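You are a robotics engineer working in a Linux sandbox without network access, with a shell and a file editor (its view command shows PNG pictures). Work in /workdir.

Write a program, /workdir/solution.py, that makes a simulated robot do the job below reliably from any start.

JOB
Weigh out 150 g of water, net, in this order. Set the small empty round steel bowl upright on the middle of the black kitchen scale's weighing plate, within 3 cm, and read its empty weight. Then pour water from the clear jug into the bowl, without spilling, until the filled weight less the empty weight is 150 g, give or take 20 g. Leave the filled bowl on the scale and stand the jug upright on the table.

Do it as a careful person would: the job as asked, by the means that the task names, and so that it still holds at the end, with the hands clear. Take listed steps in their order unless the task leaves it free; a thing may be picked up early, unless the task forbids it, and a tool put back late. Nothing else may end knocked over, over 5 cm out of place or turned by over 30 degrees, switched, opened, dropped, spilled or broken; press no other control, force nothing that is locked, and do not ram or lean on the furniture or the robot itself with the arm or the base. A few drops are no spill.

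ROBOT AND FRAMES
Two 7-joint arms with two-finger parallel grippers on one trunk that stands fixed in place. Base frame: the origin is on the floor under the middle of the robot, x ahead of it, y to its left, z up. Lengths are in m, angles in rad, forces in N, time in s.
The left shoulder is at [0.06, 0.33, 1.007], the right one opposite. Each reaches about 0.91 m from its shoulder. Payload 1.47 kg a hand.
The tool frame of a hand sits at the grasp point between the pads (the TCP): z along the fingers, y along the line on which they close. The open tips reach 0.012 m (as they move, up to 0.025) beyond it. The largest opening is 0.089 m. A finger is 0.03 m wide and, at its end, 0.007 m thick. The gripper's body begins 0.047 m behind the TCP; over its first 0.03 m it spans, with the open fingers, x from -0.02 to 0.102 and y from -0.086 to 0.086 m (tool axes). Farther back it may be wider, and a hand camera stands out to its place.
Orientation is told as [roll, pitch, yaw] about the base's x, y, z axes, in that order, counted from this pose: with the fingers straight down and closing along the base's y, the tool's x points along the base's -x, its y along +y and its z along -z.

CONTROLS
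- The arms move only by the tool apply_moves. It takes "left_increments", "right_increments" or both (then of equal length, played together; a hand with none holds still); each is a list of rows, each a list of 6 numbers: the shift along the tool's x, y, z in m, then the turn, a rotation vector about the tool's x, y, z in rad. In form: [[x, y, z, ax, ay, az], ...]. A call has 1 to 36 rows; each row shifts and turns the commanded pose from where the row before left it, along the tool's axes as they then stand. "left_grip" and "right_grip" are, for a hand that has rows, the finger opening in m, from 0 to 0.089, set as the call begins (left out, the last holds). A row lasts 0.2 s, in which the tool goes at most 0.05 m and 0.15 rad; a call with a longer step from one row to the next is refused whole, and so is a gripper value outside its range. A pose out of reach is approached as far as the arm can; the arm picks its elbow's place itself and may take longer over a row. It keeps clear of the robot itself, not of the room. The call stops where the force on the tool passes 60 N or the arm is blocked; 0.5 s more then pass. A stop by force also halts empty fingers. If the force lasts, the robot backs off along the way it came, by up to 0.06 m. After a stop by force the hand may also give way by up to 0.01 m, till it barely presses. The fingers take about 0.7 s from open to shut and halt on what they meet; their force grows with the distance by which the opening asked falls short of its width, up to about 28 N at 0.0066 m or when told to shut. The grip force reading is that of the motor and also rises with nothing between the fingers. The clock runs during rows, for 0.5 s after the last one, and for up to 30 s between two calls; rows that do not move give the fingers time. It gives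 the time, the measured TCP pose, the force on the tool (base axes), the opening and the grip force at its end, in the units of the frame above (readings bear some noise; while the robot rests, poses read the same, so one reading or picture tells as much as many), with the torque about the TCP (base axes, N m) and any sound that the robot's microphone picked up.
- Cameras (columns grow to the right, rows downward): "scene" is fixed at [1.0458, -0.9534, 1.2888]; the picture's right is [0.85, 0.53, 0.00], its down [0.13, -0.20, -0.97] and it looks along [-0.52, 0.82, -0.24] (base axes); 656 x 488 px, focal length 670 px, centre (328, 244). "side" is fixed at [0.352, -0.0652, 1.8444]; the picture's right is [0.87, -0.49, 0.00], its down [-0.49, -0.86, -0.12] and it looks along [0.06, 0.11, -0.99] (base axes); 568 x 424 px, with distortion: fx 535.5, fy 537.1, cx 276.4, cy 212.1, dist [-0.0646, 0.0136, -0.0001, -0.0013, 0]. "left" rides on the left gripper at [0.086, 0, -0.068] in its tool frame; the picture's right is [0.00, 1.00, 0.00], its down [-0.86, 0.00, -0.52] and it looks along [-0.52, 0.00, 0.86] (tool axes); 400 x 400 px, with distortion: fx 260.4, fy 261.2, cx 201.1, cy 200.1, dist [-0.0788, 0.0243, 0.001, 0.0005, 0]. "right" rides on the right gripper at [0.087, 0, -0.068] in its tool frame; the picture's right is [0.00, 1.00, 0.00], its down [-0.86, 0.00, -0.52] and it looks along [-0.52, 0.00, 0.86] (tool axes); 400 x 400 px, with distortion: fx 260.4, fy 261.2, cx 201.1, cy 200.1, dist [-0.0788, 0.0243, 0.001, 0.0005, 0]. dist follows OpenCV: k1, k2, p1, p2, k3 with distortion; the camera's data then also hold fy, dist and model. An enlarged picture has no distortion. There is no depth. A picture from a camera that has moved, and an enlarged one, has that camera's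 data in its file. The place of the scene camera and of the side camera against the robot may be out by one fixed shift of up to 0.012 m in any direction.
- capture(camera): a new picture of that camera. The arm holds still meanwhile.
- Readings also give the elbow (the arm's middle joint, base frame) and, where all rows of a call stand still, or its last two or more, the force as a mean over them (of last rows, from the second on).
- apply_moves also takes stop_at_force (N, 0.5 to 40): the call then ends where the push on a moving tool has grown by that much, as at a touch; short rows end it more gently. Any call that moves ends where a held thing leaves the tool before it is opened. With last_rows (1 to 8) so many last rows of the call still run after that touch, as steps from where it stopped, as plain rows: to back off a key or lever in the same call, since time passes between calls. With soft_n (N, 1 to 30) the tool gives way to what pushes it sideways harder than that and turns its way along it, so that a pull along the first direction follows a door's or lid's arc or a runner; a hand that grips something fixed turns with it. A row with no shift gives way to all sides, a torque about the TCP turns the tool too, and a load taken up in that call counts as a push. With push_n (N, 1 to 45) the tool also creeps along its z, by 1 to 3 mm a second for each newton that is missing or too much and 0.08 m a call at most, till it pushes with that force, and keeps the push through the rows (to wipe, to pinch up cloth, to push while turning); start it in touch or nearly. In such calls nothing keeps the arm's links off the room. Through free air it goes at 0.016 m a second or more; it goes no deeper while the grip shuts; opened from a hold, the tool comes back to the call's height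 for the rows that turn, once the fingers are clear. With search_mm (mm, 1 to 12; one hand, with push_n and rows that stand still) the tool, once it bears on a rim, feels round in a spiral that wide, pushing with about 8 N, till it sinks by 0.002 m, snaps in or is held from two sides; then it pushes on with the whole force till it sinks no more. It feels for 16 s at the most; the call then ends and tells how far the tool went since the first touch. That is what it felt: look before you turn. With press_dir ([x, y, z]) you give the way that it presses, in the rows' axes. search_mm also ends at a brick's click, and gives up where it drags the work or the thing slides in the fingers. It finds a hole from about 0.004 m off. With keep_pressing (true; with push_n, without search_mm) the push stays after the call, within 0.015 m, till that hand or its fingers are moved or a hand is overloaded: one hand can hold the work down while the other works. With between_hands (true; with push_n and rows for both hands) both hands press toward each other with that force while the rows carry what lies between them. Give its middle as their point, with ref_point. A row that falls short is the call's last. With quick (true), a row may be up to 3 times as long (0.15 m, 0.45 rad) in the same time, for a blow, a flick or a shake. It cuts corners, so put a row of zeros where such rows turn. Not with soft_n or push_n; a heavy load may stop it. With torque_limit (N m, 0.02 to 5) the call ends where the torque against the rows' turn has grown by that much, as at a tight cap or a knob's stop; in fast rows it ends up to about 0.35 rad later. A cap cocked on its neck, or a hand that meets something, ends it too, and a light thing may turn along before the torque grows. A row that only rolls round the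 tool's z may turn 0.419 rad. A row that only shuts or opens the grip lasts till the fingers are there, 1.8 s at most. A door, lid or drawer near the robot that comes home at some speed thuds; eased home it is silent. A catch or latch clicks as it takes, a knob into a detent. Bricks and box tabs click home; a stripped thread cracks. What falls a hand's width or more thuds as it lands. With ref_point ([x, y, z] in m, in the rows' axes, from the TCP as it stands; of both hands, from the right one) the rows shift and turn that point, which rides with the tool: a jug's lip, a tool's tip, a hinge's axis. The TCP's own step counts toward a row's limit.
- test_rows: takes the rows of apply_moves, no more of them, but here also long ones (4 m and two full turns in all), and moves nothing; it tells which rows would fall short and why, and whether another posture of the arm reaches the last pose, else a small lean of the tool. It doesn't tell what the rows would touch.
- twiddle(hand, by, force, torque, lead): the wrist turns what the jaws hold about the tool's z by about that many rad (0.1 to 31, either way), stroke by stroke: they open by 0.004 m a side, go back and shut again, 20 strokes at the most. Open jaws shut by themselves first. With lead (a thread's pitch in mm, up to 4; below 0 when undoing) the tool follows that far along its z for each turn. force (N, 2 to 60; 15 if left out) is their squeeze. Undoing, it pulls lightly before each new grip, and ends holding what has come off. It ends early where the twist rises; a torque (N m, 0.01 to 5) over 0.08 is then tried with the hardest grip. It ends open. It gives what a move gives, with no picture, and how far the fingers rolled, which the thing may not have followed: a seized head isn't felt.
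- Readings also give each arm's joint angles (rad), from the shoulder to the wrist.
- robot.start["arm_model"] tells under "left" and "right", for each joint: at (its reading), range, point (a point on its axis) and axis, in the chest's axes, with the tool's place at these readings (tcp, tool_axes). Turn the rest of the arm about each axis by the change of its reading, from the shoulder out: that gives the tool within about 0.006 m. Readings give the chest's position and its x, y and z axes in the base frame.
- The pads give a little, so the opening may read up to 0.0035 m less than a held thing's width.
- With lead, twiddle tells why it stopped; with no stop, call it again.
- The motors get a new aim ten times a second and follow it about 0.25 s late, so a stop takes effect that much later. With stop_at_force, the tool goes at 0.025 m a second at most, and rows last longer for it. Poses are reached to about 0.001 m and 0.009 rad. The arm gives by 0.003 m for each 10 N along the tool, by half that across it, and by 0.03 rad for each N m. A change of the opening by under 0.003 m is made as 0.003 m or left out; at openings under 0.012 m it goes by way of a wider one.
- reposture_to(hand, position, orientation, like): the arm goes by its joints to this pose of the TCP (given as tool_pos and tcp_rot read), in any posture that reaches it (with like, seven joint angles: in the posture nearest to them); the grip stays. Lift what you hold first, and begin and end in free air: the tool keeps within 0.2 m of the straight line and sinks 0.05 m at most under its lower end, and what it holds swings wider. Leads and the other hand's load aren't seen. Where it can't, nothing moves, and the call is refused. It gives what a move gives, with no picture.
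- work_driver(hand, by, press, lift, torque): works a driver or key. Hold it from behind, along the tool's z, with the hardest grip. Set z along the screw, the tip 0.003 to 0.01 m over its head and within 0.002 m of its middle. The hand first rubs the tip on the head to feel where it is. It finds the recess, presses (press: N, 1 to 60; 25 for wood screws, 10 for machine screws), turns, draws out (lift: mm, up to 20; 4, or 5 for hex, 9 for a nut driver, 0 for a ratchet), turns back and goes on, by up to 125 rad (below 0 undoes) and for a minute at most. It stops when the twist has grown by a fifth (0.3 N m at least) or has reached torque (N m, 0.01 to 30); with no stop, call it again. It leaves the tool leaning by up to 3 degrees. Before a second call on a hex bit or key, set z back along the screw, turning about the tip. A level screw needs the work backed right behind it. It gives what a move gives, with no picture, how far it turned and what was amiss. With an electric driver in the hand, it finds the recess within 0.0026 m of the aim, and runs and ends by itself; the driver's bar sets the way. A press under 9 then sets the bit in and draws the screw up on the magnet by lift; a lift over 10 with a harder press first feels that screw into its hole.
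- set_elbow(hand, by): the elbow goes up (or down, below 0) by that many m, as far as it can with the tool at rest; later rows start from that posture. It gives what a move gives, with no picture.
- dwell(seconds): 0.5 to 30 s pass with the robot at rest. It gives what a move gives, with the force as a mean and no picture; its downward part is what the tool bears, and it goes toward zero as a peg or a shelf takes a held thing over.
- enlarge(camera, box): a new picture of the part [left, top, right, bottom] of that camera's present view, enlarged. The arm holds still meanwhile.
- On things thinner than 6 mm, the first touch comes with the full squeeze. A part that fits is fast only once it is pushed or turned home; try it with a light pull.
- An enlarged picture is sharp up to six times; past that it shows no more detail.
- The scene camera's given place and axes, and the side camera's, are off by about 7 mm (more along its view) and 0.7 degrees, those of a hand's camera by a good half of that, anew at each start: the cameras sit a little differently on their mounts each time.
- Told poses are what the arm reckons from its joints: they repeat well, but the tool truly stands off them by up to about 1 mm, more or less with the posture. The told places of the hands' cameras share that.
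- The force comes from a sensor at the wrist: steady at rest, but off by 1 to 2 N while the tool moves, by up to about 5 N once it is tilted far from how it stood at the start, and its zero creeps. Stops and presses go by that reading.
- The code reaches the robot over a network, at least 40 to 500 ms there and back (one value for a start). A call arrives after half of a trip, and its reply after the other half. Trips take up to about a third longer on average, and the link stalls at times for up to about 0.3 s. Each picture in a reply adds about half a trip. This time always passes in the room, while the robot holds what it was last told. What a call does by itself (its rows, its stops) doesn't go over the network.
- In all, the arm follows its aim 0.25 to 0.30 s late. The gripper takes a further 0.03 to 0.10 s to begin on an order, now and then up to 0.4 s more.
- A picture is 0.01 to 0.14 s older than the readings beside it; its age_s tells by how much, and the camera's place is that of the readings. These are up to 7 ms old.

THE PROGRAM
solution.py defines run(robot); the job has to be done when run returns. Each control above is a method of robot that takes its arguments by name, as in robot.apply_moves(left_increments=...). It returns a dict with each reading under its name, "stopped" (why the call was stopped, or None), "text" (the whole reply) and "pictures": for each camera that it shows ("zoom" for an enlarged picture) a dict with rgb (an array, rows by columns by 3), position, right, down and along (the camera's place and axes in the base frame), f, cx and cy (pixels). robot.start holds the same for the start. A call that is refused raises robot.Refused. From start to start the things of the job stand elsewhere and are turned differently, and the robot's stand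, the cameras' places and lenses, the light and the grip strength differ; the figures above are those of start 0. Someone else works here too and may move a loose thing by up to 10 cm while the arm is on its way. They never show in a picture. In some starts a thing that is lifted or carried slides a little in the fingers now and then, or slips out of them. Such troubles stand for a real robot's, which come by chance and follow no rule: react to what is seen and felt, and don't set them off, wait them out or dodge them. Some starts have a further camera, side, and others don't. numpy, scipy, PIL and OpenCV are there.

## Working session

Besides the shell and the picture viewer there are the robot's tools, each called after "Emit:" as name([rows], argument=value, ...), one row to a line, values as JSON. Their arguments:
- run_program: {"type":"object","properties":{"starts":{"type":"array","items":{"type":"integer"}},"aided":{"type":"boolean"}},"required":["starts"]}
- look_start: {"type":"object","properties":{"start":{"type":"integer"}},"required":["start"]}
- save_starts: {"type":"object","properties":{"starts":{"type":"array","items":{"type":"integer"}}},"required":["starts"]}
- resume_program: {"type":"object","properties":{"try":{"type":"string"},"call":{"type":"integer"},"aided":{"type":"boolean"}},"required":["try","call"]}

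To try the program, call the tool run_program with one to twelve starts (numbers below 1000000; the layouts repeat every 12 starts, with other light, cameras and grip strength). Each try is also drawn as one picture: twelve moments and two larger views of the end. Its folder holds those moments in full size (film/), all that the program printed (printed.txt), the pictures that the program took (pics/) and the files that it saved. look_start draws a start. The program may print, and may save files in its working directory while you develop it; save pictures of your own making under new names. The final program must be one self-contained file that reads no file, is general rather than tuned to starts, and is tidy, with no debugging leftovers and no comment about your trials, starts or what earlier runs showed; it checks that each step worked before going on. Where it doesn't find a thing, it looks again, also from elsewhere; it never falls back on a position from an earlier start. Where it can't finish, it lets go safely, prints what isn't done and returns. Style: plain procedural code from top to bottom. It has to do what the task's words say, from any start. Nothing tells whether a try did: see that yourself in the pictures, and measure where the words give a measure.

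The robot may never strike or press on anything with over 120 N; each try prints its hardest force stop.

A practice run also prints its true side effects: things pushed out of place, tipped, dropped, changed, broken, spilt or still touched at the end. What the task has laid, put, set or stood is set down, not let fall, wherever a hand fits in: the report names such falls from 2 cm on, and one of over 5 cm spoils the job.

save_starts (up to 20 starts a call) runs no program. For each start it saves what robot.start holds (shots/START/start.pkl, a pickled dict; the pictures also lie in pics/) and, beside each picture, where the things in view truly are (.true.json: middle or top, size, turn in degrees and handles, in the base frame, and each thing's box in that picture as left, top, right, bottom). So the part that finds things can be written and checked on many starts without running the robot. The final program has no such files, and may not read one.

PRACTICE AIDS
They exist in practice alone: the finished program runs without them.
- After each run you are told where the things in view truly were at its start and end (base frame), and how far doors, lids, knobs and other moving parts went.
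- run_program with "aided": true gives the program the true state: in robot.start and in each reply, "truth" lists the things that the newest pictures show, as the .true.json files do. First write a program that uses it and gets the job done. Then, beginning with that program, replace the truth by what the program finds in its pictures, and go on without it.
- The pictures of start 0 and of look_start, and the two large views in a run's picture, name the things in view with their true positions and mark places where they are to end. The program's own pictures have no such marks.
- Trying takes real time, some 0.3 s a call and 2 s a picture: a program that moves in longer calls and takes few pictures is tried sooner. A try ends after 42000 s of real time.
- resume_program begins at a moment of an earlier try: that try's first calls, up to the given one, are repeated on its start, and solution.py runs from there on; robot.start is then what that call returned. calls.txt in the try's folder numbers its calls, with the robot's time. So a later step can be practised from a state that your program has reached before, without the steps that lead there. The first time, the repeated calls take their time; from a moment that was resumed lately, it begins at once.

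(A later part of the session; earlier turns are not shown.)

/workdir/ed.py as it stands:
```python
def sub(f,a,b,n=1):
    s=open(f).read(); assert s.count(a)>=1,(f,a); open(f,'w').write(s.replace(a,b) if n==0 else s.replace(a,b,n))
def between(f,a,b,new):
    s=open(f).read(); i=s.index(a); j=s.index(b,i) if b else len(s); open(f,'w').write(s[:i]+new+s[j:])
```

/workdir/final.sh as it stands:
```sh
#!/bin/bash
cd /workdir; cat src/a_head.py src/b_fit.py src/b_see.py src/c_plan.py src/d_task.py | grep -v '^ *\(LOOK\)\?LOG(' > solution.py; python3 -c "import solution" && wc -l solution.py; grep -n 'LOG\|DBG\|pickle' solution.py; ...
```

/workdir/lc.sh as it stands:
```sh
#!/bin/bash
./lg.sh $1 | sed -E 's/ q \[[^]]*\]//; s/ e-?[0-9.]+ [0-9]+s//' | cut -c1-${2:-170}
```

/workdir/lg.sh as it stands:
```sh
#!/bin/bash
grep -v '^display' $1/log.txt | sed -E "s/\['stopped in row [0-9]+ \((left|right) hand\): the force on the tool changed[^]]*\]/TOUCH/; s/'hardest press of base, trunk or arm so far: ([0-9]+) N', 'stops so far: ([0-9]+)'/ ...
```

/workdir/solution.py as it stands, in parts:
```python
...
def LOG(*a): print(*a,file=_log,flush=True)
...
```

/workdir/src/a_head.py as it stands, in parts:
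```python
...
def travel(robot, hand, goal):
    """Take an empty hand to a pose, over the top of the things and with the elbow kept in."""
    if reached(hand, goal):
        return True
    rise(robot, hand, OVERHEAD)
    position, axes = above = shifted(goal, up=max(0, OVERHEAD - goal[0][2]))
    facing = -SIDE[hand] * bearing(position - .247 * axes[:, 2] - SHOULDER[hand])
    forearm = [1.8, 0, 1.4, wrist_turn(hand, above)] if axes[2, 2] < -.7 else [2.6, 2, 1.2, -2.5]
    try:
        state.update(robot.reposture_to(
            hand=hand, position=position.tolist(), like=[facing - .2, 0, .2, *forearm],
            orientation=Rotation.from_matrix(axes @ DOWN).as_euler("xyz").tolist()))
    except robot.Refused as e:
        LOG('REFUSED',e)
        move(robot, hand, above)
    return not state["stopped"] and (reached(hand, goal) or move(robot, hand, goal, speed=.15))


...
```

View /workdir/runs/020_start81/film.png

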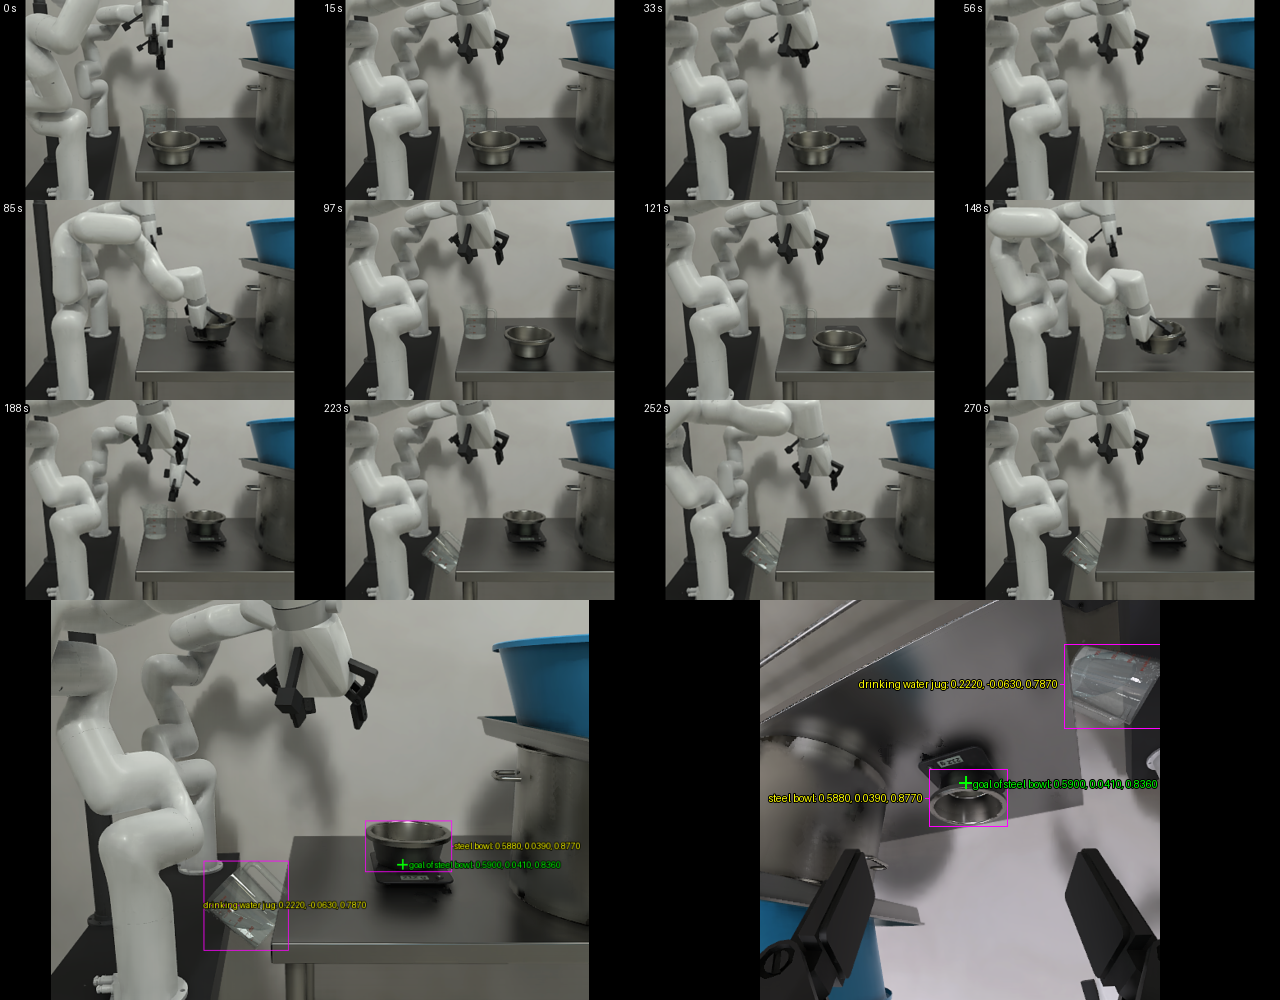

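```bash
cd /workdir && ./lc.sh runs/020_start63 200 | grep -v '^sighting' | sed -n 19,85p
```

```text
FAULT scale [.003 .074]
plan right [[230.0,-90.0],[230.0,-90.0]] .13 [[.582,-.272],[.717,.038],[.707,.117]]
R 60.8 [.505,-.363,1.05] F [-.2,.0,-.3] gap .0887 
r 62.6 [.505,-.363,.945] F [.1,-.1,.0] gap .0887 
look 7 bowl [.582,-.272] r .56 [1,1] y0 s1.01 | s .55 [2,-8] y0 s1.02
look 8 jug [.465,.047] l .45 [-3,-3] y-2 s1.01 | r .32 [-3,6] y1 s1.04 | s .47 [-1,-4] y-1 s1.03
r 67.3 [.505,-.363,.945] F [.1,-.1,.0] gap .058 
r 68.5 [.51,-.358,.927] F [-.4,-.4,.2] gap .058 
r 72.5 [.529,-.336,.862] F [.1,-.1,.4] gap .058 
r 73.9 [.529,-.337,.862] F [.5,-1.2,.0] gap .0116 <bowl [.582,-.277,.86] foot .813 yaw -168.0 tilt 3>
r 75.8 [.529,-.336,.901] F [-.1,.1,-2.2] gap .0104 <bowl [.581,-.276,.895] foot .852 yaw -168.0 tilt 2>
r 79.3 [.618,-.129,.901] F [-.4,-.2,-2.2] gap .0107 <bowl [.67,-.07,.895] foot .852 yaw -168.0 tilt 2>
FAULT drop
r 80.6 [.618,-.129,.901] F [-.5,-.4,-.6] gap .058 <bowl [.66,-.081,.876] foot .833 yaw -169.0 tilt 1>
r 82.8 [.605,-.145,.947] F [-.2,-.5,-.5] gap .058 <bowl [.651,-.096,.886] foot .821 yaw -170.0 tilt 11>
r 84.6 [.605,-.145,1.05] F [.0,-.3,.0] gap .058 <bowl [.643,-.12,.868] foot .806 yaw -170.0 tilt 11>
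R 87.2 [.36,-.38,1.21] F [-.1,-.2,-.3] gap .058 
r 88.2 [.36,-.38,1.21] F [.1,-.2,-.1] gap .0887 
look 9 bowl [.582,-.272] r .16 [-42,-184] y0 s0.96 | s .07 [-36,-180] y0 s0.95
look 10 bowl [.65,-.13] l .30 [6,-24] y0 s0.94 | r .34 [2,-7] y0 s0.97 | s .35 [4,-19] y0 s1.05
look 11 bowl [.63,-.165] l .31 [6,-28] y0 s0.92 | r .34 [5,-13] y0 s1.03 | s .36 [10,-22] y0 s1.06
look 12 bowl [.65,-.09] l .22 [10,1] y0 s1.01 | r .39 [23,31] y0 s0.99 | s .38 [-2,42] y0 s1.00
R 97.2 [.46,-.2,1.2] F [-.2,-.3,-.2] gap .0887 
L 98.6 [.46,.17,1.201] F [.4,.5,-.1] gap .0887 
look 13 bowl [.582,-.272] r .16 [-71,-171] y0 s0.92 | s .08 [-34,-180] y0 s0.94
look 14 bowl [.645,-.125] r .50 [4,-3] y0 s1.03 | s .34 [2,-17] y0 s0.98
R 104.6 [.36,-.381,1.21] F [-.5,-.2,-.1] gap .0887 
L 106.2 [.36,.15,1.199] F [.1,.1,-.2] gap .0887 
look 15 jug [.465,.047] l .49 [-2,-3] y-1 s1.01 | r .55 [-2,-3] y0 s1.01 | s .45 [-3,5] y-2 s1.02
look 16 scale [.707,.117] l .17 [5,29] y1 s0.99 | r .30 [6,39] y-1 s1.04 | s .20 [-34,33] y-5 s1.00
look 17 scale [.64,-.045] l .22 [-93,-91] y22 s1.04 | r .23 [-67,-103] y12 s0.91 | s .35 [-38,-67] y12 s1.00
look 18 scale [.685,-.06] l .14 [-35,-97] y-3 s0.97 | r .32 [-23,-89] y-7 s1.03 | s .31 [-40,-85] y-9 s0.94
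look 19 scale [.7,.05] l .34 [1,-4] y0 s0.99 | r .39 [-11,9] y-1 s0.93 | s .38 [7,-14] y-2 s1.03
bowl off .2476465201358068
plan right [[230.0,-90.0],[230.0,-90.0]] .13 [[.647,-.123],[.712,.037],[.707,.117]]
R 130.3 [.568,-.216,1.049] F [-.5,.3,-.2] gap .0887 
r 132.1 [.569,-.216,.947] F [-.2,-.2,-.3] gap .0887 
look 20 bowl [.647,-.123] l .31 [5,-28] y0 s0.92 | r .45 [0,-6] y0 s0.99 | s .33 [6,-22] y0 s1.03
look 21 jug [.464,.047] l .38 [-3,-3] y-131 s1.01 | r .31 [-2,4] y-133 s1.00 | s .17 [27,12] y-133 s0.92
r 137.8 [.57,-.215,.947] F [.0,.0,-.2] gap .0577 
r 139.0 [.572,-.211,.926] F [-.2,-.2,-.3] gap .0577 
r 143.1 [.59,-.189,.861] F [-.3,-.3,-.2] gap .0577 
r 144.3 [.591,-.188,.862] F [.0,1.0,2.2] gap .0125 <bowl [.642,-.125,.868] foot .809 yaw -172.0 tilt 12>
r 146.1 [.59,-.189,.898] F [-.4,-.3,-2.7] gap .0125 <bowl [.642,-.126,.902] foot .844 yaw -172.0 tilt 12>
r 148.5 [.661,-.025,.9] F [-.3,-.1,-2.5] gap .0125 <bowl [.712,.037,.905] foot .846 yaw -172.0 tilt 12>
r 150.2 [.654,.056,.9] F [.4,-.2,-2.3] gap .0125 <bowl [.706,.118,.904] foot .846 yaw -172.0 tilt 11>
look 22 scale [.707,.117] l .12 [26,41] y7 s1.08 | r .17 [5,39] y-1 s0.99 | s .22 [18,63] y-2 s1.04
look 23 scale [.7,.04] l .33 [2,-4] y-1 s1.00 | r .25 [1,8] y-1 s0.99 | s .63 [6,-11] y-0 s1.01
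r 163.9 [.66,-.025,.899] F [-.1,.1,-2.2] gap .0125 <bowl [.711,.038,.903] foot .846 yaw -172.0 tilt 12>
r 166.4 [.591,-.189,.898] F [-.3,-.1,-2.1] gap .0125 <bowl [.642,-.126,.902] foot .844 yaw -172.0 tilt 12>
r 170.5 [.59,-.189,.864] F [-.4,-.5,-1.6] gap .0125 TOUCH <bowl [.641,-.126,.868] foot .81 yaw -172.0 tilt 12>
r 171.8 [.59,-.189,.863] F [-.1,-.3,-.2] gap .058 <bowl [.64,-.127,.867] foot .807 yaw -171.0 tilt 10>
r 174.0 [.578,-.205,.909] F [-.1,-.6,-.4] gap .058 
r 176.0 [.578,-.205,1.051] F [-.4,-.4,-.3] gap .058 
R 177.9 [.36,-.38,1.21] F [-.1,-.3,.0] gap .058 
r 178.9 [.36,-.38,1.21] F [-.1,-.1,.0] gap .0887 
look 24 bowl [.643,-.126] l .33 [6,-23] y0 s0.95 | r .36 [3,-10] y0 s0.96 | s .36 [3,-21] y0 s0.99
look 25 bowl [.645,-.135] l .33 [5,-21] y0 s0.96 | r .36 [3,-11] y0 s0.96 | s .37 [3,-21] y0 s0.98
look 26 bowl [.625,-.17] l .33 [6,-22] y0 s0.96 | r .36 [6,-11] y0 s1.04 | s .37 [4,-22] y0 s0.98
look 27 bowl [.665,-.1] l .24 [12,-4] y0 s1.01 | r .39 [28,39] y0 s0.96 | s .36 [-2,42] y0 s0.98
R 187.6 [.46,-.199,1.2] F [-.1,-.4,-.1] gap .0887 
L 189.0 [.46,.17,1.2] F [.2,.6,-.7] gap .0887 
look 28 bowl [.643,-.126] r .53 [2,-2] y0 s1.03 | s .36 [4,-21] y0 s0.98
R 191.5 [.36,-.38,1.21] F [-.2,-.3,.0] gap .0887 
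L 192.9 [.36,.15,1.2] F [.8,.2,-.1] gap .0887 
look 29 jug [.464,.047] l .48 [-2,-3] y-2 s1.01 | r .55 [-2,-3] y-0 s1.01 | s .45 [-1,-8] y-1 s1.03
look 30 scale [.707,.117] l .18 [5,29] y1 s0.98 | r .28 [-6,31] y-7 s1.05 | s .19 [12,36] y-1 s1.04
```

```bash
cd /workdir && ./lc.sh runs/020_start84 200 | grep -v '^sighting' | sed -n 3,75p; echo; ./lc.sh runs/020_start68 200 | grep -E 'FAULT|felt|plan|bowl off|REFUSED|TOUCH'
```

```text
mounts {'left': array([.00194897,.00149879,.00991842]),'right': array([-.00363871, .0041261 , .00376232]),'scene': array([.,.,.])}
look 1 scale [.58,.125] l .59 [7,-2] y-0 s1.00 | r .66 [9,4] y-0 s1.00 | s .31 [-38,27] y-2 s0.91
look 2 bowl [.57,-.165] l .61 [5,-6] y0 s1.02 | r .51 [7,2] y0 s1.02 | s .53 [-5,-10] y0 s1.00
look 3 jug [.365,.115] l .51 [3,-2] y-0 s1.00 | r .46 [4,5] y-1 s1.01 | s .37 [-2,-5] y3 s1.00
r 35.5 [.36,-.38,1.21] F [.0,-.6,-.3] gap .0 
R 37.9 [.347,-.044,1.05] F [.1,-.4,-.1] gap .0 
r 39.5 [.347,-.045,1.005] F [-.3,.0,-.2] gap .0 
r 46.2 [.347,-.044,.871] F [-.1,.1,.1] gap .0 
r 49.5 [.347,-.044,.849] F [-.5,-.5,.3] gap .0 TOUCH 
felt [ .3471 -.044 .8238]
r 52.1 [.346,-.044,1.05] F [.1,-.2,-.3] gap .0 
R 54.4 [.36,-.38,1.21] F [-.2,.0,-.2] gap .0 
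r 56.4 [.36,-.38,1.21] F [.0,.0,-.2] gap .0887 
look 4 scale [.589,.125] l .58 [4,-2] y-0 s1.00 | r .65 [6,-2] y-0 s0.99 | s .29 [-19,40] y-7 s0.93
look 5 bowl [.569,-.161] l .60 [2,-3] y0 s1.01 | r .53 [5,-1] y0 s1.01 | s .53 [4,-8] y0 s0.99
look 6 jug [.366,.117] l .50 [3,-1] y-1 s1.02 | r .46 [3,0] y-1 s1.00 | s .35 [4,-9] y2 s0.99
FAULT scale [.044 .026]
plan right [[240.0,-90.0],[240.0,-90.0]] .08 [[.567,-.164],[.632,.056],[.63,.151]]
R 67.2 [.507,-.267,1.05] F [.5,.3,.1] gap .0887 
r 69.2 [.507,-.268,.953] F [.0,-.1,.3] gap .0885 <bowl [.494,-.162,.864] foot .824 yaw -88.0 tilt 0>
enlarge <bowl [.464,-.162,.864] foot .824 yaw -88.0 tilt 0>
look 7 bowl [.567,-.164] l .11 [131,-28] y0 s1.02 | r .13 [75,-29] y0 s0.92 | s .07 [93,3] y0 s1.03
r 72.8 [.508,-.268,1.05] F [-.3,.1,-.1] gap .0885 
R 75.1 [.36,-.38,1.209] F [.1,-.1,-.1] gap .0887 
look 8 bowl [.567,-.164] l .11 [132,-29] y0 s1.01 | r .06 [73,-23] y0 s1.05 | s .11 [71,7] y0 s1.05
look 9 bowl [.465,-.165] l .54 [1,-3] y0 s1.01 | r .52 [4,-2] y0 s1.00 | s .48 [5,-1] y0 s1.00
look 10 jug [.366,.118] l .50 [3,-1] y-1 s1.02 | r .47 [4,0] y-1 s0.99 | s .32 [3,-5] y1 s0.99
look 11 scale [.63,.151] l .56 [5,-2] y-1 s1.00 | r .69 [5,-3] y-0 s0.99 | s .48 [5,-9] y-1 s1.01
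look 12 scale [.587,.125] l .61 [4,-2] y-0 s0.99 | r .68 [5,-3] y-0 s0.99 | s .69 [3,-12] y0 s0.97
look 13 scale [.63,.151] l .64 [4,-2] y-0 s0.99 | r .68 [5,-3] y-0 s0.99 | s .48 [5,-9] y-1 s1.01
look 14 scale [.586,.125] l .60 [4,-2] y-0 s0.99 | r .67 [5,-3] y-0 s0.99 | s .69 [3,-12] y0 s0.97
look 15 bowl [.468,-.164] l .52 [1,-3] y0 s1.01 | r .52 [5,-2] y0 s1.00 | s .48 [5,3] y0 s1.00
bowl off .31146522555542233
plan right [[210.0,-90.0],[240.0,-90.0]] .16 [[.469,-.164],[.634,.066],[.586,.125]]
R 104.3 [.365,-.224,1.05] F [.1,-.5,.1] gap .0885 
r 106.2 [.366,-.223,.952] F [.1,-.1,-.3] gap .0887 
look 16 bowl [.469,-.164] l .53 [1,-3] y0 s1.00 | r .50 [5,1] y0 s1.02 | s .48 [5,1] y0 s1.00
look 17 jug [.366,.118] l .41 [2,-2] y-109 s1.01 | r .37 [0,9] y-109 s1.00 | s .23 [3,8] y-107 s0.96
r 112.8 [.366,-.223,.953] F [.2,-.1,-.4] gap .0575 
r 114.2 [.371,-.217,.936] F [.0,-.4,.0] gap .0575 
r 118.3 [.396,-.202,.871] F [.0,-.3,.0] gap .0575 
r 119.7 [.396,-.203,.871] F [-.3,-.4,.2] gap .0112 <bowl [.463,-.163,.865] foot .823 yaw -88.0 tilt 1>
r 121.6 [.396,-.203,.91] F [.1,-.2,-2.0] gap .0112 <bowl [.464,-.164,.904] foot .861 yaw -88.0 tilt 1>
r 125.0 [.574,.008,.909] F [.5,-.4,-1.8] gap .0112 <bowl [.628,.064,.903] foot .86 yaw -72.0 tilt 1>
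r 126.8 [.544,.052,.91] F [-.1,-.2,-1.8] gap .0112 <bowl [.583,.121,.904] foot .861 yaw -58.0 tilt 1>
look 18 scale [.586,.125] l .24 [6,-3] y-1 s1.00 | r .60 [3,3] y-1 s1.00 | s .60 [3,-9] y1 s0.98
r 133.7 [.544,.052,.889] F [.2,-.1,-1.4] gap .0112 TOUCH <bowl [.582,.12,.883] foot .84 yaw -58.0 tilt 1>
r 135.0 [.544,.052,.89] F [.0,-.2,-.2] gap .058 <bowl [.583,.12,.882] foot .842 yaw -57.0 tilt 0>
r 137.4 [.534,.034,.934] F [.3,-.2,-.1] gap .058 
r 139.4 [.534,.034,1.051] F [.3,.0,-.1] gap .058 
R 141.6 [.36,-.38,1.21] F [.1,-.1,-.2] gap .058 
r 142.8 [.36,-.38,1.21] F [.2,-.1,-.3] gap .0887 
look 19 bowl [.586,.125] l .66 [6,-2] y0 s1.00 | r .49 [6,0] y0 s1.00 | s .45 [3,-7] y0 s0.98
look 20 jug [.366,.118] l .52 [2,-2] y-0 s1.00 | r .45 [3,-1] y-1 s1.00 | s .36 [5,-1] y1 s0.99
look 21 scale [.586,.125] l .26 [2,-8] y-0 s0.96 | r .56 [2,-2] y1 s1.00 | s .64 [3,-7] y0 s0.98
bowl off .007826237921249247
R 154.1 [.56,-.201,1.11] F [.0,-.1,-.2] gap .0887 
R 159.0 [.361,-.38,1.21] F [.4,-.2,.0] gap .0887 
FAULT jug [-.054 .051]
plan jug left 0 .16 [[.31,.17,166.62],[.31,.17,166.62],[.37,-.02,5.0],[.4,-.06,5.0],[.4,-.06,5.0]]
L 163.5 [.391,.149,1.05] F [.1,.1,-.1] gap .0887 
l 165.1 [.393,.149,1.018] F [.0,.2,.1] gap .0887 
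look 22 jug [.311,.168] l .15 [-25,19] y-97 s0.96 | r .22 [-26,41] y-100 s0.94 | s .19 [-23,72] y-99 s0.99
l 169.9 [.393,.148,1.05] F [.0,.2,-.4] gap .0887 
L 173.9 [.36,.15,1.2] F [.5,-.6,-.1] gap .0887 
look 23 bowl [.589,.118] l .65 [6,-2] y0 s1.00 | r .49 [6,3] y0 s0.99 | s .46 [3,-5] y0 s0.98
look 24 jug [.311,.168] l .19 [-27,29] y-99 s0.92 | r .21 [-27,43] y-100 s0.93 | s .17 [-24,75] y-99 s0.96
look 25 jug [.365,.115] l .53 [2,-2] y-0 s1.00 | r .47 [3,0] y2 s1.00 | s .37 [4,0] y3 s0.99
look 26 scale [.586,.125] l .26 [2,-9] y-0 s0.95 | r .57 [3,0] y0 s1.01 | s .64 [3,-6] y0 s0.98
plan jug left 0 .64 [[.36,.12,166.62],[.36,.12,166.62],[.36,.0,166.62],[.4,-.06,166.62],[.4,-.06,5.0]]
L 192.6 [.446,.097,1.05] F [-.2,-.1,.0] gap .0887 
l 194.1 [.446,.098,1.018] F [.0,.4,.0] gap .0887 
look 27 jug [.365,.117] l .47 [-3,2] y-0 s0.99 | r .43 [3,0] y0 s1.00 | s .42 [4,0] y1 s0.98

r 53.6 [.595,-.001,.847] F [-.5,-.5,1.5] gap .0 TOUCH <bowl [.576,-.05,.853] foot .812 yaw -18.0 tilt 0>
felt [ .5948 -.0009 .8223]
l 106.1 [.431,-.088,.837] F [-.6,.5,.7] gap .0 TOUCH 
felt [ .431 -.0879 .812 ]
FAULT scale [-.036 .018]
plan left [[220.0,-90.0],[250.0,-90.0]] .62 [[.576,-.05],[.661,.16],[.613,.199]]
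l 182.2 [.514,-.104,.859] F [-.7,-.9,-1.9] gap .0124 TOUCH <bowl [.574,-.053,.854] foot .812 yaw -19.0 tilt 1>
bowl off .24560916992071333
plan left [[210.0,-90.0],[240.0,-90.0]] .21 [[.572,-.054],[.687,.036],[.651,.178]]
l 253.6 [.61,.106,.877] F [-.7,-1.2,-2.1] gap .0096 TOUCH <bowl [.643,.176,.871] foot .83 yaw 15.0 tilt 0>
bowl off .0036055512754639926
FAULT jug [.002 .036]
plan jug left 0 .28 [[.46,.19,101.66],[.46,.19,101.66],[.45,.17,101.66],[.48,-.06,53.33],[.48,-.06,5.0]]
plan jug left 0 .18 [[.46,.15,102.0],[.46,.15,102.0],[.45,.13,102.0],[.48,-.06,53.5],[.48,-.06,5.0]]
FAULT drop
plan jug left 0 .16 [[.43,.02,103.65],[.43,.02,103.65],[.46,-.03,103.65],[.48,-.06,54.33],[.48,-.06,5.0]]
l 396.0 [.405,-.067,.944] F [.2,-.4,-3.9] gap .0212 TOUCH < jug [.463,-.061,.887] foot .812 yaw -175.0 tilt 2>
FAULT jug [.018 .049]
FAULT bowl [.043 .025]
l 500.1 [.383,-.06,.917] F [-1.6,1.2,-5.1] gap .0108 TOUCH < jug [.464,-.061,.885] foot .812 yaw -178.0 tilt 0>
l 582.8 [.386,-.063,.917] F [-.1,1.4,-6.6] gap .0104 TOUCH < jug [.467,-.063,.886] foot .812 yaw -177.0 tilt 1>
```

```bash
cd /workdir && ./lc.sh runs/020_start84 220 | grep -v '^sighting' | sed -n 76,175p
```

```text
l 198.8 [.446,.098,1.018] F [.0,.3,.0] gap .058 
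l 200.2 [.44,.102,1.003] F [.0,.2,.0] gap .058 
l 203.7 [.441,.101,.948] F [-.1,.3,.0] gap .058 
l 205.1 [.441,.101,.948] F [.0,.2,.0] gap .032 
l 207.2 [.423,.105,.947] F [.8,.2,-.2] gap .032 < jug [.367,.118,.896] foot .824 yaw -14.0 tilt 0>
l 208.6 [.424,.106,.948] F [.1,-.1,.3] gap .0213 
l 210.1 [.423,.106,.962] F [.4,.0,-5.7] gap .0213 < jug [.366,.119,.91] foot .838 yaw -13.0 tilt 0>
l 211.4 [.424,.106,.963] F [.1,.1,-5.1] gap .0213 
l 213.8 [.428,-.015,.964] F [.1,.1,-5.1] gap .0213 < jug [.371,-.002,.912] foot .839 yaw -14.0 tilt 1>
l 215.6 [.466,-.076,.962] F [.0,.2,-5.1] gap .0213 < jug [.408,-.062,.91] foot .837 yaw -13.0 tilt 0>
l 221.3 [.324,-.064,.964] F [.5,-.2,-4.8] gap .0213 < jug [.382,-.059,.912] foot .839 yaw -175.0 tilt 0>
l 224.2 [.324,-.065,.948] F [.4,-.4,-2.4] gap .0213 TOUCH < jug [.383,-.06,.896] foot .823 yaw -175.0 tilt 0>
l 225.5 [.324,-.064,.948] F [.4,-.3,.0] gap .058 
l 228.3 [.312,-.066,1.088] F [.4,-.2,-.2] gap .058 
l 229.5 [.312,-.066,1.088] F [.3,-.4,-.2] gap .0887 
look 28 jug [.395,-.058] l .51 [4,0] y0 s1.00 | r .42 [6,-3] y0 s1.00 | s .39 [6,4] y1 s0.99
FAULT jug [.03 .021]
l 234.1 [.312,-.066,1.088] F [.2,-.2,-.1] gap .034 
L 237.3 [.33,.0,1.087] F [-.6,-1.7,-1.8] gap .034 
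l 239.1 [.33,-.0,1.007] F [-.5,-1.8,-1.6] gap .034 
l 241.5 [.332,.0,.982] F [-.8,-.9,-.3] gap .034 TOUCH 
l 243.2 [.331,-.0,1.05] F [-.5,-1.5,-1.8] gap .034 
L 246.5 [.36,.15,1.2] F [.5,.0,.3] gap .034 
l 247.9 [.36,.15,1.2] F [.4,-.3,.1] gap .0887 
look 29 bowl [.589,.118] l .65 [6,-2] y0 s1.00 | r .48 [6,1] y0 s1.00 | s .46 [4,-4] y0 s0.98
look 30 jug [.429,-.039] l .59 [4,0] y1 s1.00 | r .41 [6,-2] y0 s1.00 | s .39 [9,3] y-1 s1.00
look 31 jug [.398,-.059] l .59 [4,0] y2 s1.00 | r .43 [6,-3] y-1 s1.00 | s .41 [10,-1] y-1 s1.00
look 32 scale [.586,.125] l .31 [5,-3] y-1 s1.00 | r .52 [3,-1] y1 s1.00 | s .64 [1,-5] y0 s0.98
l 260.9 [.36,.15,1.2] F [.5,-.3,.0] gap .0335 
L 264.3 [.299,-.023,1.087] F [-.4,-1.7,-1.6] gap .0335 
l 265.8 [.299,-.022,1.008] F [-.7,-1.6,-1.4] gap .0335 
l 270.4 [.298,-.022,.928] F [-.4,-1.7,-1.7] gap .0335 
look 33 jug [.398,-.059] l .39 [4,1] y2 s1.01 | r .36 [7,0] y-1 s1.00 | s .43 [6,4] y1 s1.00
l 277.1 [.304,-.068,.928] F [-.3,-1.5,-1.7] gap .0335 < jug [.384,-.064,.896] foot .824 yaw -174.0 tilt 0>
FAULT bowl [ .058 -.006]
R 279.6 [.559,-.201,1.11] F [.3,.3,-.3] gap .0887 
l 285.2 [.304,-.068,.928] F [-1.3,-1.6,-1.7] gap .0107 
l 287.3 [.305,-.067,.964] F [.2,-1.2,-6.8] gap .0195 < jug [.372,-.064,.911] foot .816 yaw -175.0 tilt 16>
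dwell < jug [.383,-.066,.928] foot .849 yaw -178.0 tilt 3>
first drop 53.8
l 291.8 [.408,-.02,.997] F [.3,-2.3,-6.2] gap .0112 <bowl [.587,.126,.882] foot .842 yaw -58.0 tilt 0> < jug [.47,.007,.941] foot .846 yaw -155.0 tilt 17>
look 34 bowl [.647,.112] r .19 [29,8] y0 s0.95 | s .27 [29,4] y0 s0.93
look 35 bowl [.59,.125] r .40 [4,2] y0 s1.00 | s .39 [2,-5] y0 s0.98
look 36 bowl [.625,.145] r .32 [9,-6] y0 s1.04 | s .39 [13,-11] y0 s1.00
look 37 bowl [.555,.105] r .30 [-4,-6] y0 s1.04 | s .38 [-6,-14] y0 s1.01
l 303.6 [.481,.02,1.062] F [-.1,-2.8,-5.7] gap .0107 <bowl [.598,.14,.882] foot .842 yaw -55.0 tilt 0> < jug [.514,.031,.982] foot .869 yaw -156.0 tilt 45>
POUR 43.8 228 303.6
l 306.9 [.465,.013,1.061] F [.1,-2.5,-6.1] gap .0112 < jug [.514,.033,.992] foot .885 yaw -155.0 tilt 31>
l 309.3 [.408,-.021,.997] F [.2,-2.2,-6.0] gap .0112 < jug [.47,.008,.942] foot .846 yaw -154.0 tilt 17>
l 311.9 [.305,-.067,.963] F [-.3,-1.6,-6.6] gap .0112 < jug [.384,-.063,.928] foot .85 yaw -177.0 tilt 3>
l 316.2 [.305,-.066,.928] F [-.4,-1.6,-4.8] gap .0107 TOUCH < jug [.386,-.065,.896] foot .824 yaw -177.0 tilt 0>
l 317.3 [.305,-.067,.929] F [-.5,-1.7,-1.6] gap .0345 
l 319.5 [.298,-.017,.927] F [-.5,-1.4,-1.7] gap .0345 
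R 324.5 [.361,-.379,1.21] F [.1,.0,-.1] gap .0887 
l 326.7 [.299,-.017,1.05] F [-.5,-1.7,-1.8] gap .0345 
L 330.1 [.361,.15,1.201] F [.6,-.7,.2] gap .0345 
l 331.5 [.36,.15,1.2] F [.5,-.5,.3] gap .0885 
look 38 bowl [.647,.112] l .43 [17,-9] y0 s0.95 | r .32 [25,-2] y0 s0.95 | s .38 [16,-5] y0 s0.96
look 39 bowl [.615,.131] l .64 [7,-2] y0 s1.00 | r .47 [6,0] y0 s1.00 | s .46 [1,-5] y0 s0.98
look 40 jug [.398,-.059] l .58 [3,-1] y2 s1.00 | r .44 [6,-2] y-1 s1.00 | s .41 [9,0] y-1 s1.00
look 41 scale [.586,.125] l .45 [4,-3] y-0 s0.99 | r .58 [3,-1] y1 s1.00 | s .62 [1,-4] y0 s0.98
```

```bash
cd /workdir && for d in runs/018_* runs/019_* runs/020_*; do grep -A3 '^first drop' $d/log.txt | grep '^look' | head -1 | sed "s|^|${d#runs/} |"; done; echo; for d in runs/018_* ; do grep -A8 '^plan [lr]' $d/log.txt | grep '^look.*bowl' | sed "s|^|${d#runs/} |"; done
```

```text
019_start64 look 27 bowl [0.632, 0.085] r 0.17 [13, -88] y0 s1.07 | s 0.11 [-26, -92] y0 s0.94
019_start65 look 37 bowl [0.702, 0.0] r 0.45 [5, -4] y0 s1.04 | s 0.33 [10, -8] y0 s1.04
019_start67 look 45 bowl [0.662, 0.073] r 0.52 [-1, 4] y0 s1.01 | s 0.49 [1, -2] y0 s1.01
019_start69 look 20 bowl [0.587, 0.041] r 0.53 [5, 7] y0 s1.00 | s 0.57 [4, 0] y0 s1.01
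019_start70 look 41 bowl [0.622, 0.13] r 0.41 [-11, -1] y0 s1.05 | s 0.42 [-6, -8] y0 s1.05
019_start71 look 36 bowl [0.702, 0.265] r 0.17 [34, 9] y0 s0.96 | s 0.40 [25, -2] y0 s1.05
019_start72 look 39 bowl [0.637, 0.137] r 0.31 [15, 25] y0 s0.94 | s 0.33 [11, -4] y0 s1.03
019_start73 look 22 bowl [0.685, 0.145] r 0.45 [3, 6] y0 s1.00 | s 0.47 [3, -9] y0 s0.97
019_start74 look 31 bowl [0.675, 0.147] r 0.26 [19, 11] y0 s0.95 | s 0.36 [15, 11] y0 s1.00
020_start66 look 25 bowl [0.678, 0.293] r 0.43 [1, 9] y0 s1.03 | s 0.48 [11, 1] y0 s1.02
020_start68 look 52 bowl [0.693, 0.2] r 0.34 [10, -4] y0 s1.00 | s 0.33 [10, -10] y0 s0.99
020_start76 look 31 bowl [0.632, 0.153] r 0.45 [3, 4] y0 s1.02 | s 0.47 [2, 3] y0 s1.01
020_start77 look 42 bowl [0.662, 0.061] r 0.57 [1, -1] y0 s1.00 | s 0.43 [0, -2] y0 s0.98
020_start79 look 37 bowl [0.636, 0.027] r 0.35 [-6, -25] y0 s1.08 | s 0.28 [10, -29] y0 s1.09
020_start82 look 31 bowl [0.659, 0.127] r 0.52 [0, -3] y0 s0.99 | s 0.32 [13, 1] y0 s1.07
020_start83 look 45 bowl [0.662, 0.218] r 0.28 [-4, -23] y0 s1.09 | s 0.33 [-5, -17] y0 s1.09
020_start84 look 34 bowl [0.647, 0.112] r 0.19 [29, 8] y0 s0.95 | s 0.27 [29, 4] y0 s0.93
020_start85 look 32 bowl [0.639, 0.127] r 0.35 [-7, -2] y0 s1.03 | s 0.46 [-2, -5] y0 s0.98
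020_start86 look 20 bowl [0.64, 0.148] r 0.47 [-2, 1] y0 s1.00 | s 0.56 [8, -1] y0 s1.02

018_start46 look 7 bowl [0.527, -0.22] r 0.55 [1, 2] y0 s1.00 | s 0.33 [4, 2] y0 s1.02
018_start47 look 7 bowl [0.649, -0.065] l 0.53 [2, 1] y0 s1.02 | r 0.40 [1, 4] y0 s1.01 | s 0.49 [0, -6] y0 s1.02
018_start51 look 7 bowl [0.58, -0.274] r 0.56 [1, 2] y0 s1.01 | s 0.52 [1, -11] y0 s1.04
018_start52 look 7 bowl [0.468, -0.093] l 0.53 [7, -2] y0 s1.01 | r 0.56 [1, 0] y0 s1.00 | s 0.46 [5, -10] y0 s1.02
018_start53 look 8 bowl [0.536, -0.252] r 0.53 [-2, 1] y0 s0.99 | s 0.52 [6, -9] y0 s1.04
018_start54 look 7 bowl [0.565, -0.165] l 0.54 [1, -1] y0 s1.01 | r 0.49 [4, -1] y0 s1.01 | s 0.57 [7, -11] y0 s1.04
018_start55 look 7 bowl [0.625, -0.147] l 0.47 [-1, -2] y0 s1.00 | r 0.57 [0, 1] y0 s1.00 | s 0.61 [0, 2] y0 s1.00
018_start56 look 7 bowl [0.522, -0.126] l 0.52 [0, -1] y0 s1.01 | r 0.42 [5, 3] y0 s1.02 | s 0.47 [0, 5] y0 s1.00
018_start57 look 7 bowl [0.416, -0.207] r 0.49 [0, 3] y0 s1.01 | s 0.46 [2, 2] y0 s1.01
018_start60 look 7 bowl [0.56, -0.162] l 0.54 [6, 0] y0 s1.01 | r 0.50 [0, 0] y0 s1.00 | s 0.47 [2, 0] y0 s1.00
018_start61 look 7 bowl [0.64, -0.141] l 0.50 [3, 0] y0 s1.01 | r 0.61 [0, 1] y0 s1.01 | s 0.32 [6, 6] y0 s1.03
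018_start62 look 7 bowl [0.431, -0.096] l 0.57 [2, 0] y0 s0.99 | r 0.50 [1, 1] y0 s1.00 | s 0.49 [-1, 4] y0 s1.04
```

```bash
cd /workdir && python3 - <<'E'
from ed import *
sub('src/a_head.py',"""    except robot.Refused as e:
        LOG('REFUSED',e)
""","""    except robot.Refused:
        LOG('REFUSED')
""")
E
./final.sh; python3 - <<'E'
import ast,re
src=open('/workdir/solution.py').read(); t=ast.parse(src)
names=[n.name for n in t.body if isinstance(n,ast.FunctionDef)]+[x.id for n in t.body if isinstance(n,ast.Assign) for tg in n.targets for x in ast.walk(tg) if isinstance(x,ast.Name)]
print('unused',[n for n in names if len(re.findall(r'\b'+n+r'\b',src))<2])
for f in t.body:
    if isinstance(f,ast.FunctionDef):
        st={x.id for x in ast.walk(f) if isinstance(x,ast.Name) and isinstance(x.ctx,ast.Store)}|{a.arg for a in f.args.args}
        ld={x.id for x in ast.walk(f) if isinstance(x,ast.Name) and isinstance(x.ctx,ast.Load)}
        if st-ld-{'_'}: print(f.name,st-ld-{'_'})
E
grep -n -B3 -A3 '^# ------' solution.py | head -90; grep -c REFUSED runs/0[12][089]_*/log.txt | grep -v ':0'; sed -n '/^def plan_touch/,/^def rim_pose/p' solution.py
```

```text
841 solution.py
unused []
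48-mount_errors = {}                   # how far each camera sits off its told place
49-
50-
51:# ---------------------------------------------------------------- geometry
52-
53-def rot(axes, angles):
54-    return Rotation.from_euler(axes, angles).as_matrix()
--
93-                     picture["cy"] + picture.get("fy", picture["f"]) * y], -1)
94-
95-
96:# ---------------------------------------------------------------- moving
97-
98-def wrist_turn(hand, pose):
99-    """About the angle of the arm's last joint, for a pose with the fingers downward."""
--
206-        grip(robot, hand, WIDE)
207-
208-
209:# ---------------------------------------------------------------- shapes, and matching them to pictures
210-
211-def line(corners, step=.008):
212-    """A line through these corners, cut into short strokes."""
--
318-    return (pose[0] - place[:3]) @ pose[1] * (score > .35)
319-
320-
321:# ---------------------------------------------------------------- looking
322-
323-def corrected(name, picture):
324-    """A picture with its camera's mount error taken out."""
--
434-        survey(robot, "scale", "bowl")
435-
436-
437:# ---------------------------------------------------------------- reading the scale
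438-
439-FONT = """
440-..+###+.. ...###... ..#####+. ..+####+. ....+##+. .+######. ..+####+. .#######+ ..+####+. ..#####.. .........
--
498-    raise RuntimeError("the scale gives no steady reading")
499-
500-
501:# ---------------------------------------------------------------- planning
502-
503-POSTS = {"bowl": [(0, 0, BOWL_HEIGHT, BOWL_RADIUS)],
504-         "jug": [(0, 0, .145, .06), (.055, 0, .145, .02), (-.08, 0, .145, .022)],
--
620-    return spots[apart(spots, wanted).argmin(), :2]
621-
622-
623:# ---------------------------------------------------------------- the bowl
624-
625-def survey_table(robot, height):
626-    """Find all the things, taking the table to be this high."""
--
689-    raise RuntimeError("the bowl would not go onto the middle of the plate")
690-
691-
692:# ---------------------------------------------------------------- the jug
693-
694-def brace_jug(robot, hand, hold):
695-    """Straddle the handle from above, slide the fingertips up to the jug's wall, and shut them."""
--
802-    raise RuntimeError("not enough water could be poured")
803-
804-
805:# ---------------------------------------------------------------- the job
806-
807-def run(robot):
808-    state.update(robot.start)
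runs/020_start76/log.txt:1
def plan_touch(tried):
    """The hand and the pose for touching the table: amid the things, but clear of them and of the spots tried."""
    feet, obstacles = np.array(list(places.values()))[:, :2], np.vstack([posts(*places), *tried])
    poses = [(np.array([x, y, table["height"] + SHUT_TIPS]), rot("z", yaw * DEG) @ DOWN)
             for x, y in itertools.product(*np.linspace(feet.min(0) - .04, feet.max(0) + .04, 15).T)
             for yaw in range(0, 360, 20)]
    options = list(itertools.product(SIDE, poses))
    costs = [strain(hand, pose, obstacles) + apart(pose[0], feet.mean(0))
             + .02 * abs(wrist_turn(hand, pose) - state[hand + "_joint angles"][6]) for hand, pose in options]
    return options[np.argmin(costs)]


def rim_pose(bowl, side, flip):
```

```bash
cd /workdir && ./lg.sh runs/020_start76 | grep -B6 -A8 REFUSED | cut -c1-260
```

```text
R 52.3 [.36,-.38,1.21] F [1.4,.4,.6] gap .0 q [-.6,-.6,.0,1.9,.5,1.8,1.6] e-.26 3s 
r 54.1 [.36,-.38,1.21] F [1.3,.3,.9] gap .0888 q [-.6,-.6,.0,1.9,.5,1.8,1.6] e-.26 2s 
look 4 scale [.632,.156] l .58 [-1,2] y0 s0.98 | r .67 [5,2] y0 s1.00 | s .77 [-2,1] y1 s1.00
look 5 bowl [.462,-.088] l .60 [0,3] y0 s0.99 | r .56 [4,0] y0 s1.00 | s .59 [1,-1] y0 s1.00
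look 6 jug [.408,.209] l .49 [1,0] y-1 s1.00 | r .40 [6,1] y-1 s1.00 | s .50 [-2,4] y1 s1.00
r 64.3 [.36,-.38,1.21] F [1.4,.3,.9] gap .0 q [-.6,-.6,.0,1.9,.5,1.8,1.6] e-.26 5s 
REFUSED it found no way there; nothing moved
r 72.5 [.368,-.008,1.069] F [.3,-.1,.1] gap .0 q [.3,-.1,.5,1.9,.0,1.4,-1.2] e-.30 11s 
r 74.1 [.37,.023,1.056] F [.5,-.4,.1] gap .0 q [.3,-.0,.5,1.8,.0,1.4,-1.5] e-.30 2s ['right hand out of reach,approached as far as the arm can: row 4 (row 4: the arm would mee'] 
r 75.1 [.37,.023,1.056] F [.4,-.2,.2] gap .0 q [.3,-.0,.5,1.8,.0,1.4,-1.5] e-.30 1s ['right hand out of reach,approached as far as the arm can: row 1 (row 1: the arm would mee'] 
R 79.5 [.36,-.38,1.21] F [1.1,.4,.6] gap .0 q [-.7,-.6,.0,1.9,.5,1.8,1.6] e-.26 6s 
r 81.2 [.36,-.38,1.21] F [1.2,.2,.5] gap .0888 q [-.7,-.6,.0,1.9,.5,1.8,1.6] e-.26 2s 
look 7 scale [.633,.156] l .58 [-2,2] y1 s0.98 | r .67 [5,2] y0 s1.00 | s .76 [0,1] y1 s1.00
look 8 bowl [.463,-.086] l .59 [-1,1] y0 s1.00 | r .55 [4,0] y0 s1.00 | s .59 [1,-1] y0 s1.00
look 9 jug [.409,.209] l .50 [1,0] y-1 s1.00 | r .41 [7,1] y1 s1.00 | s .49 [-3,3] y1 s1.00
```

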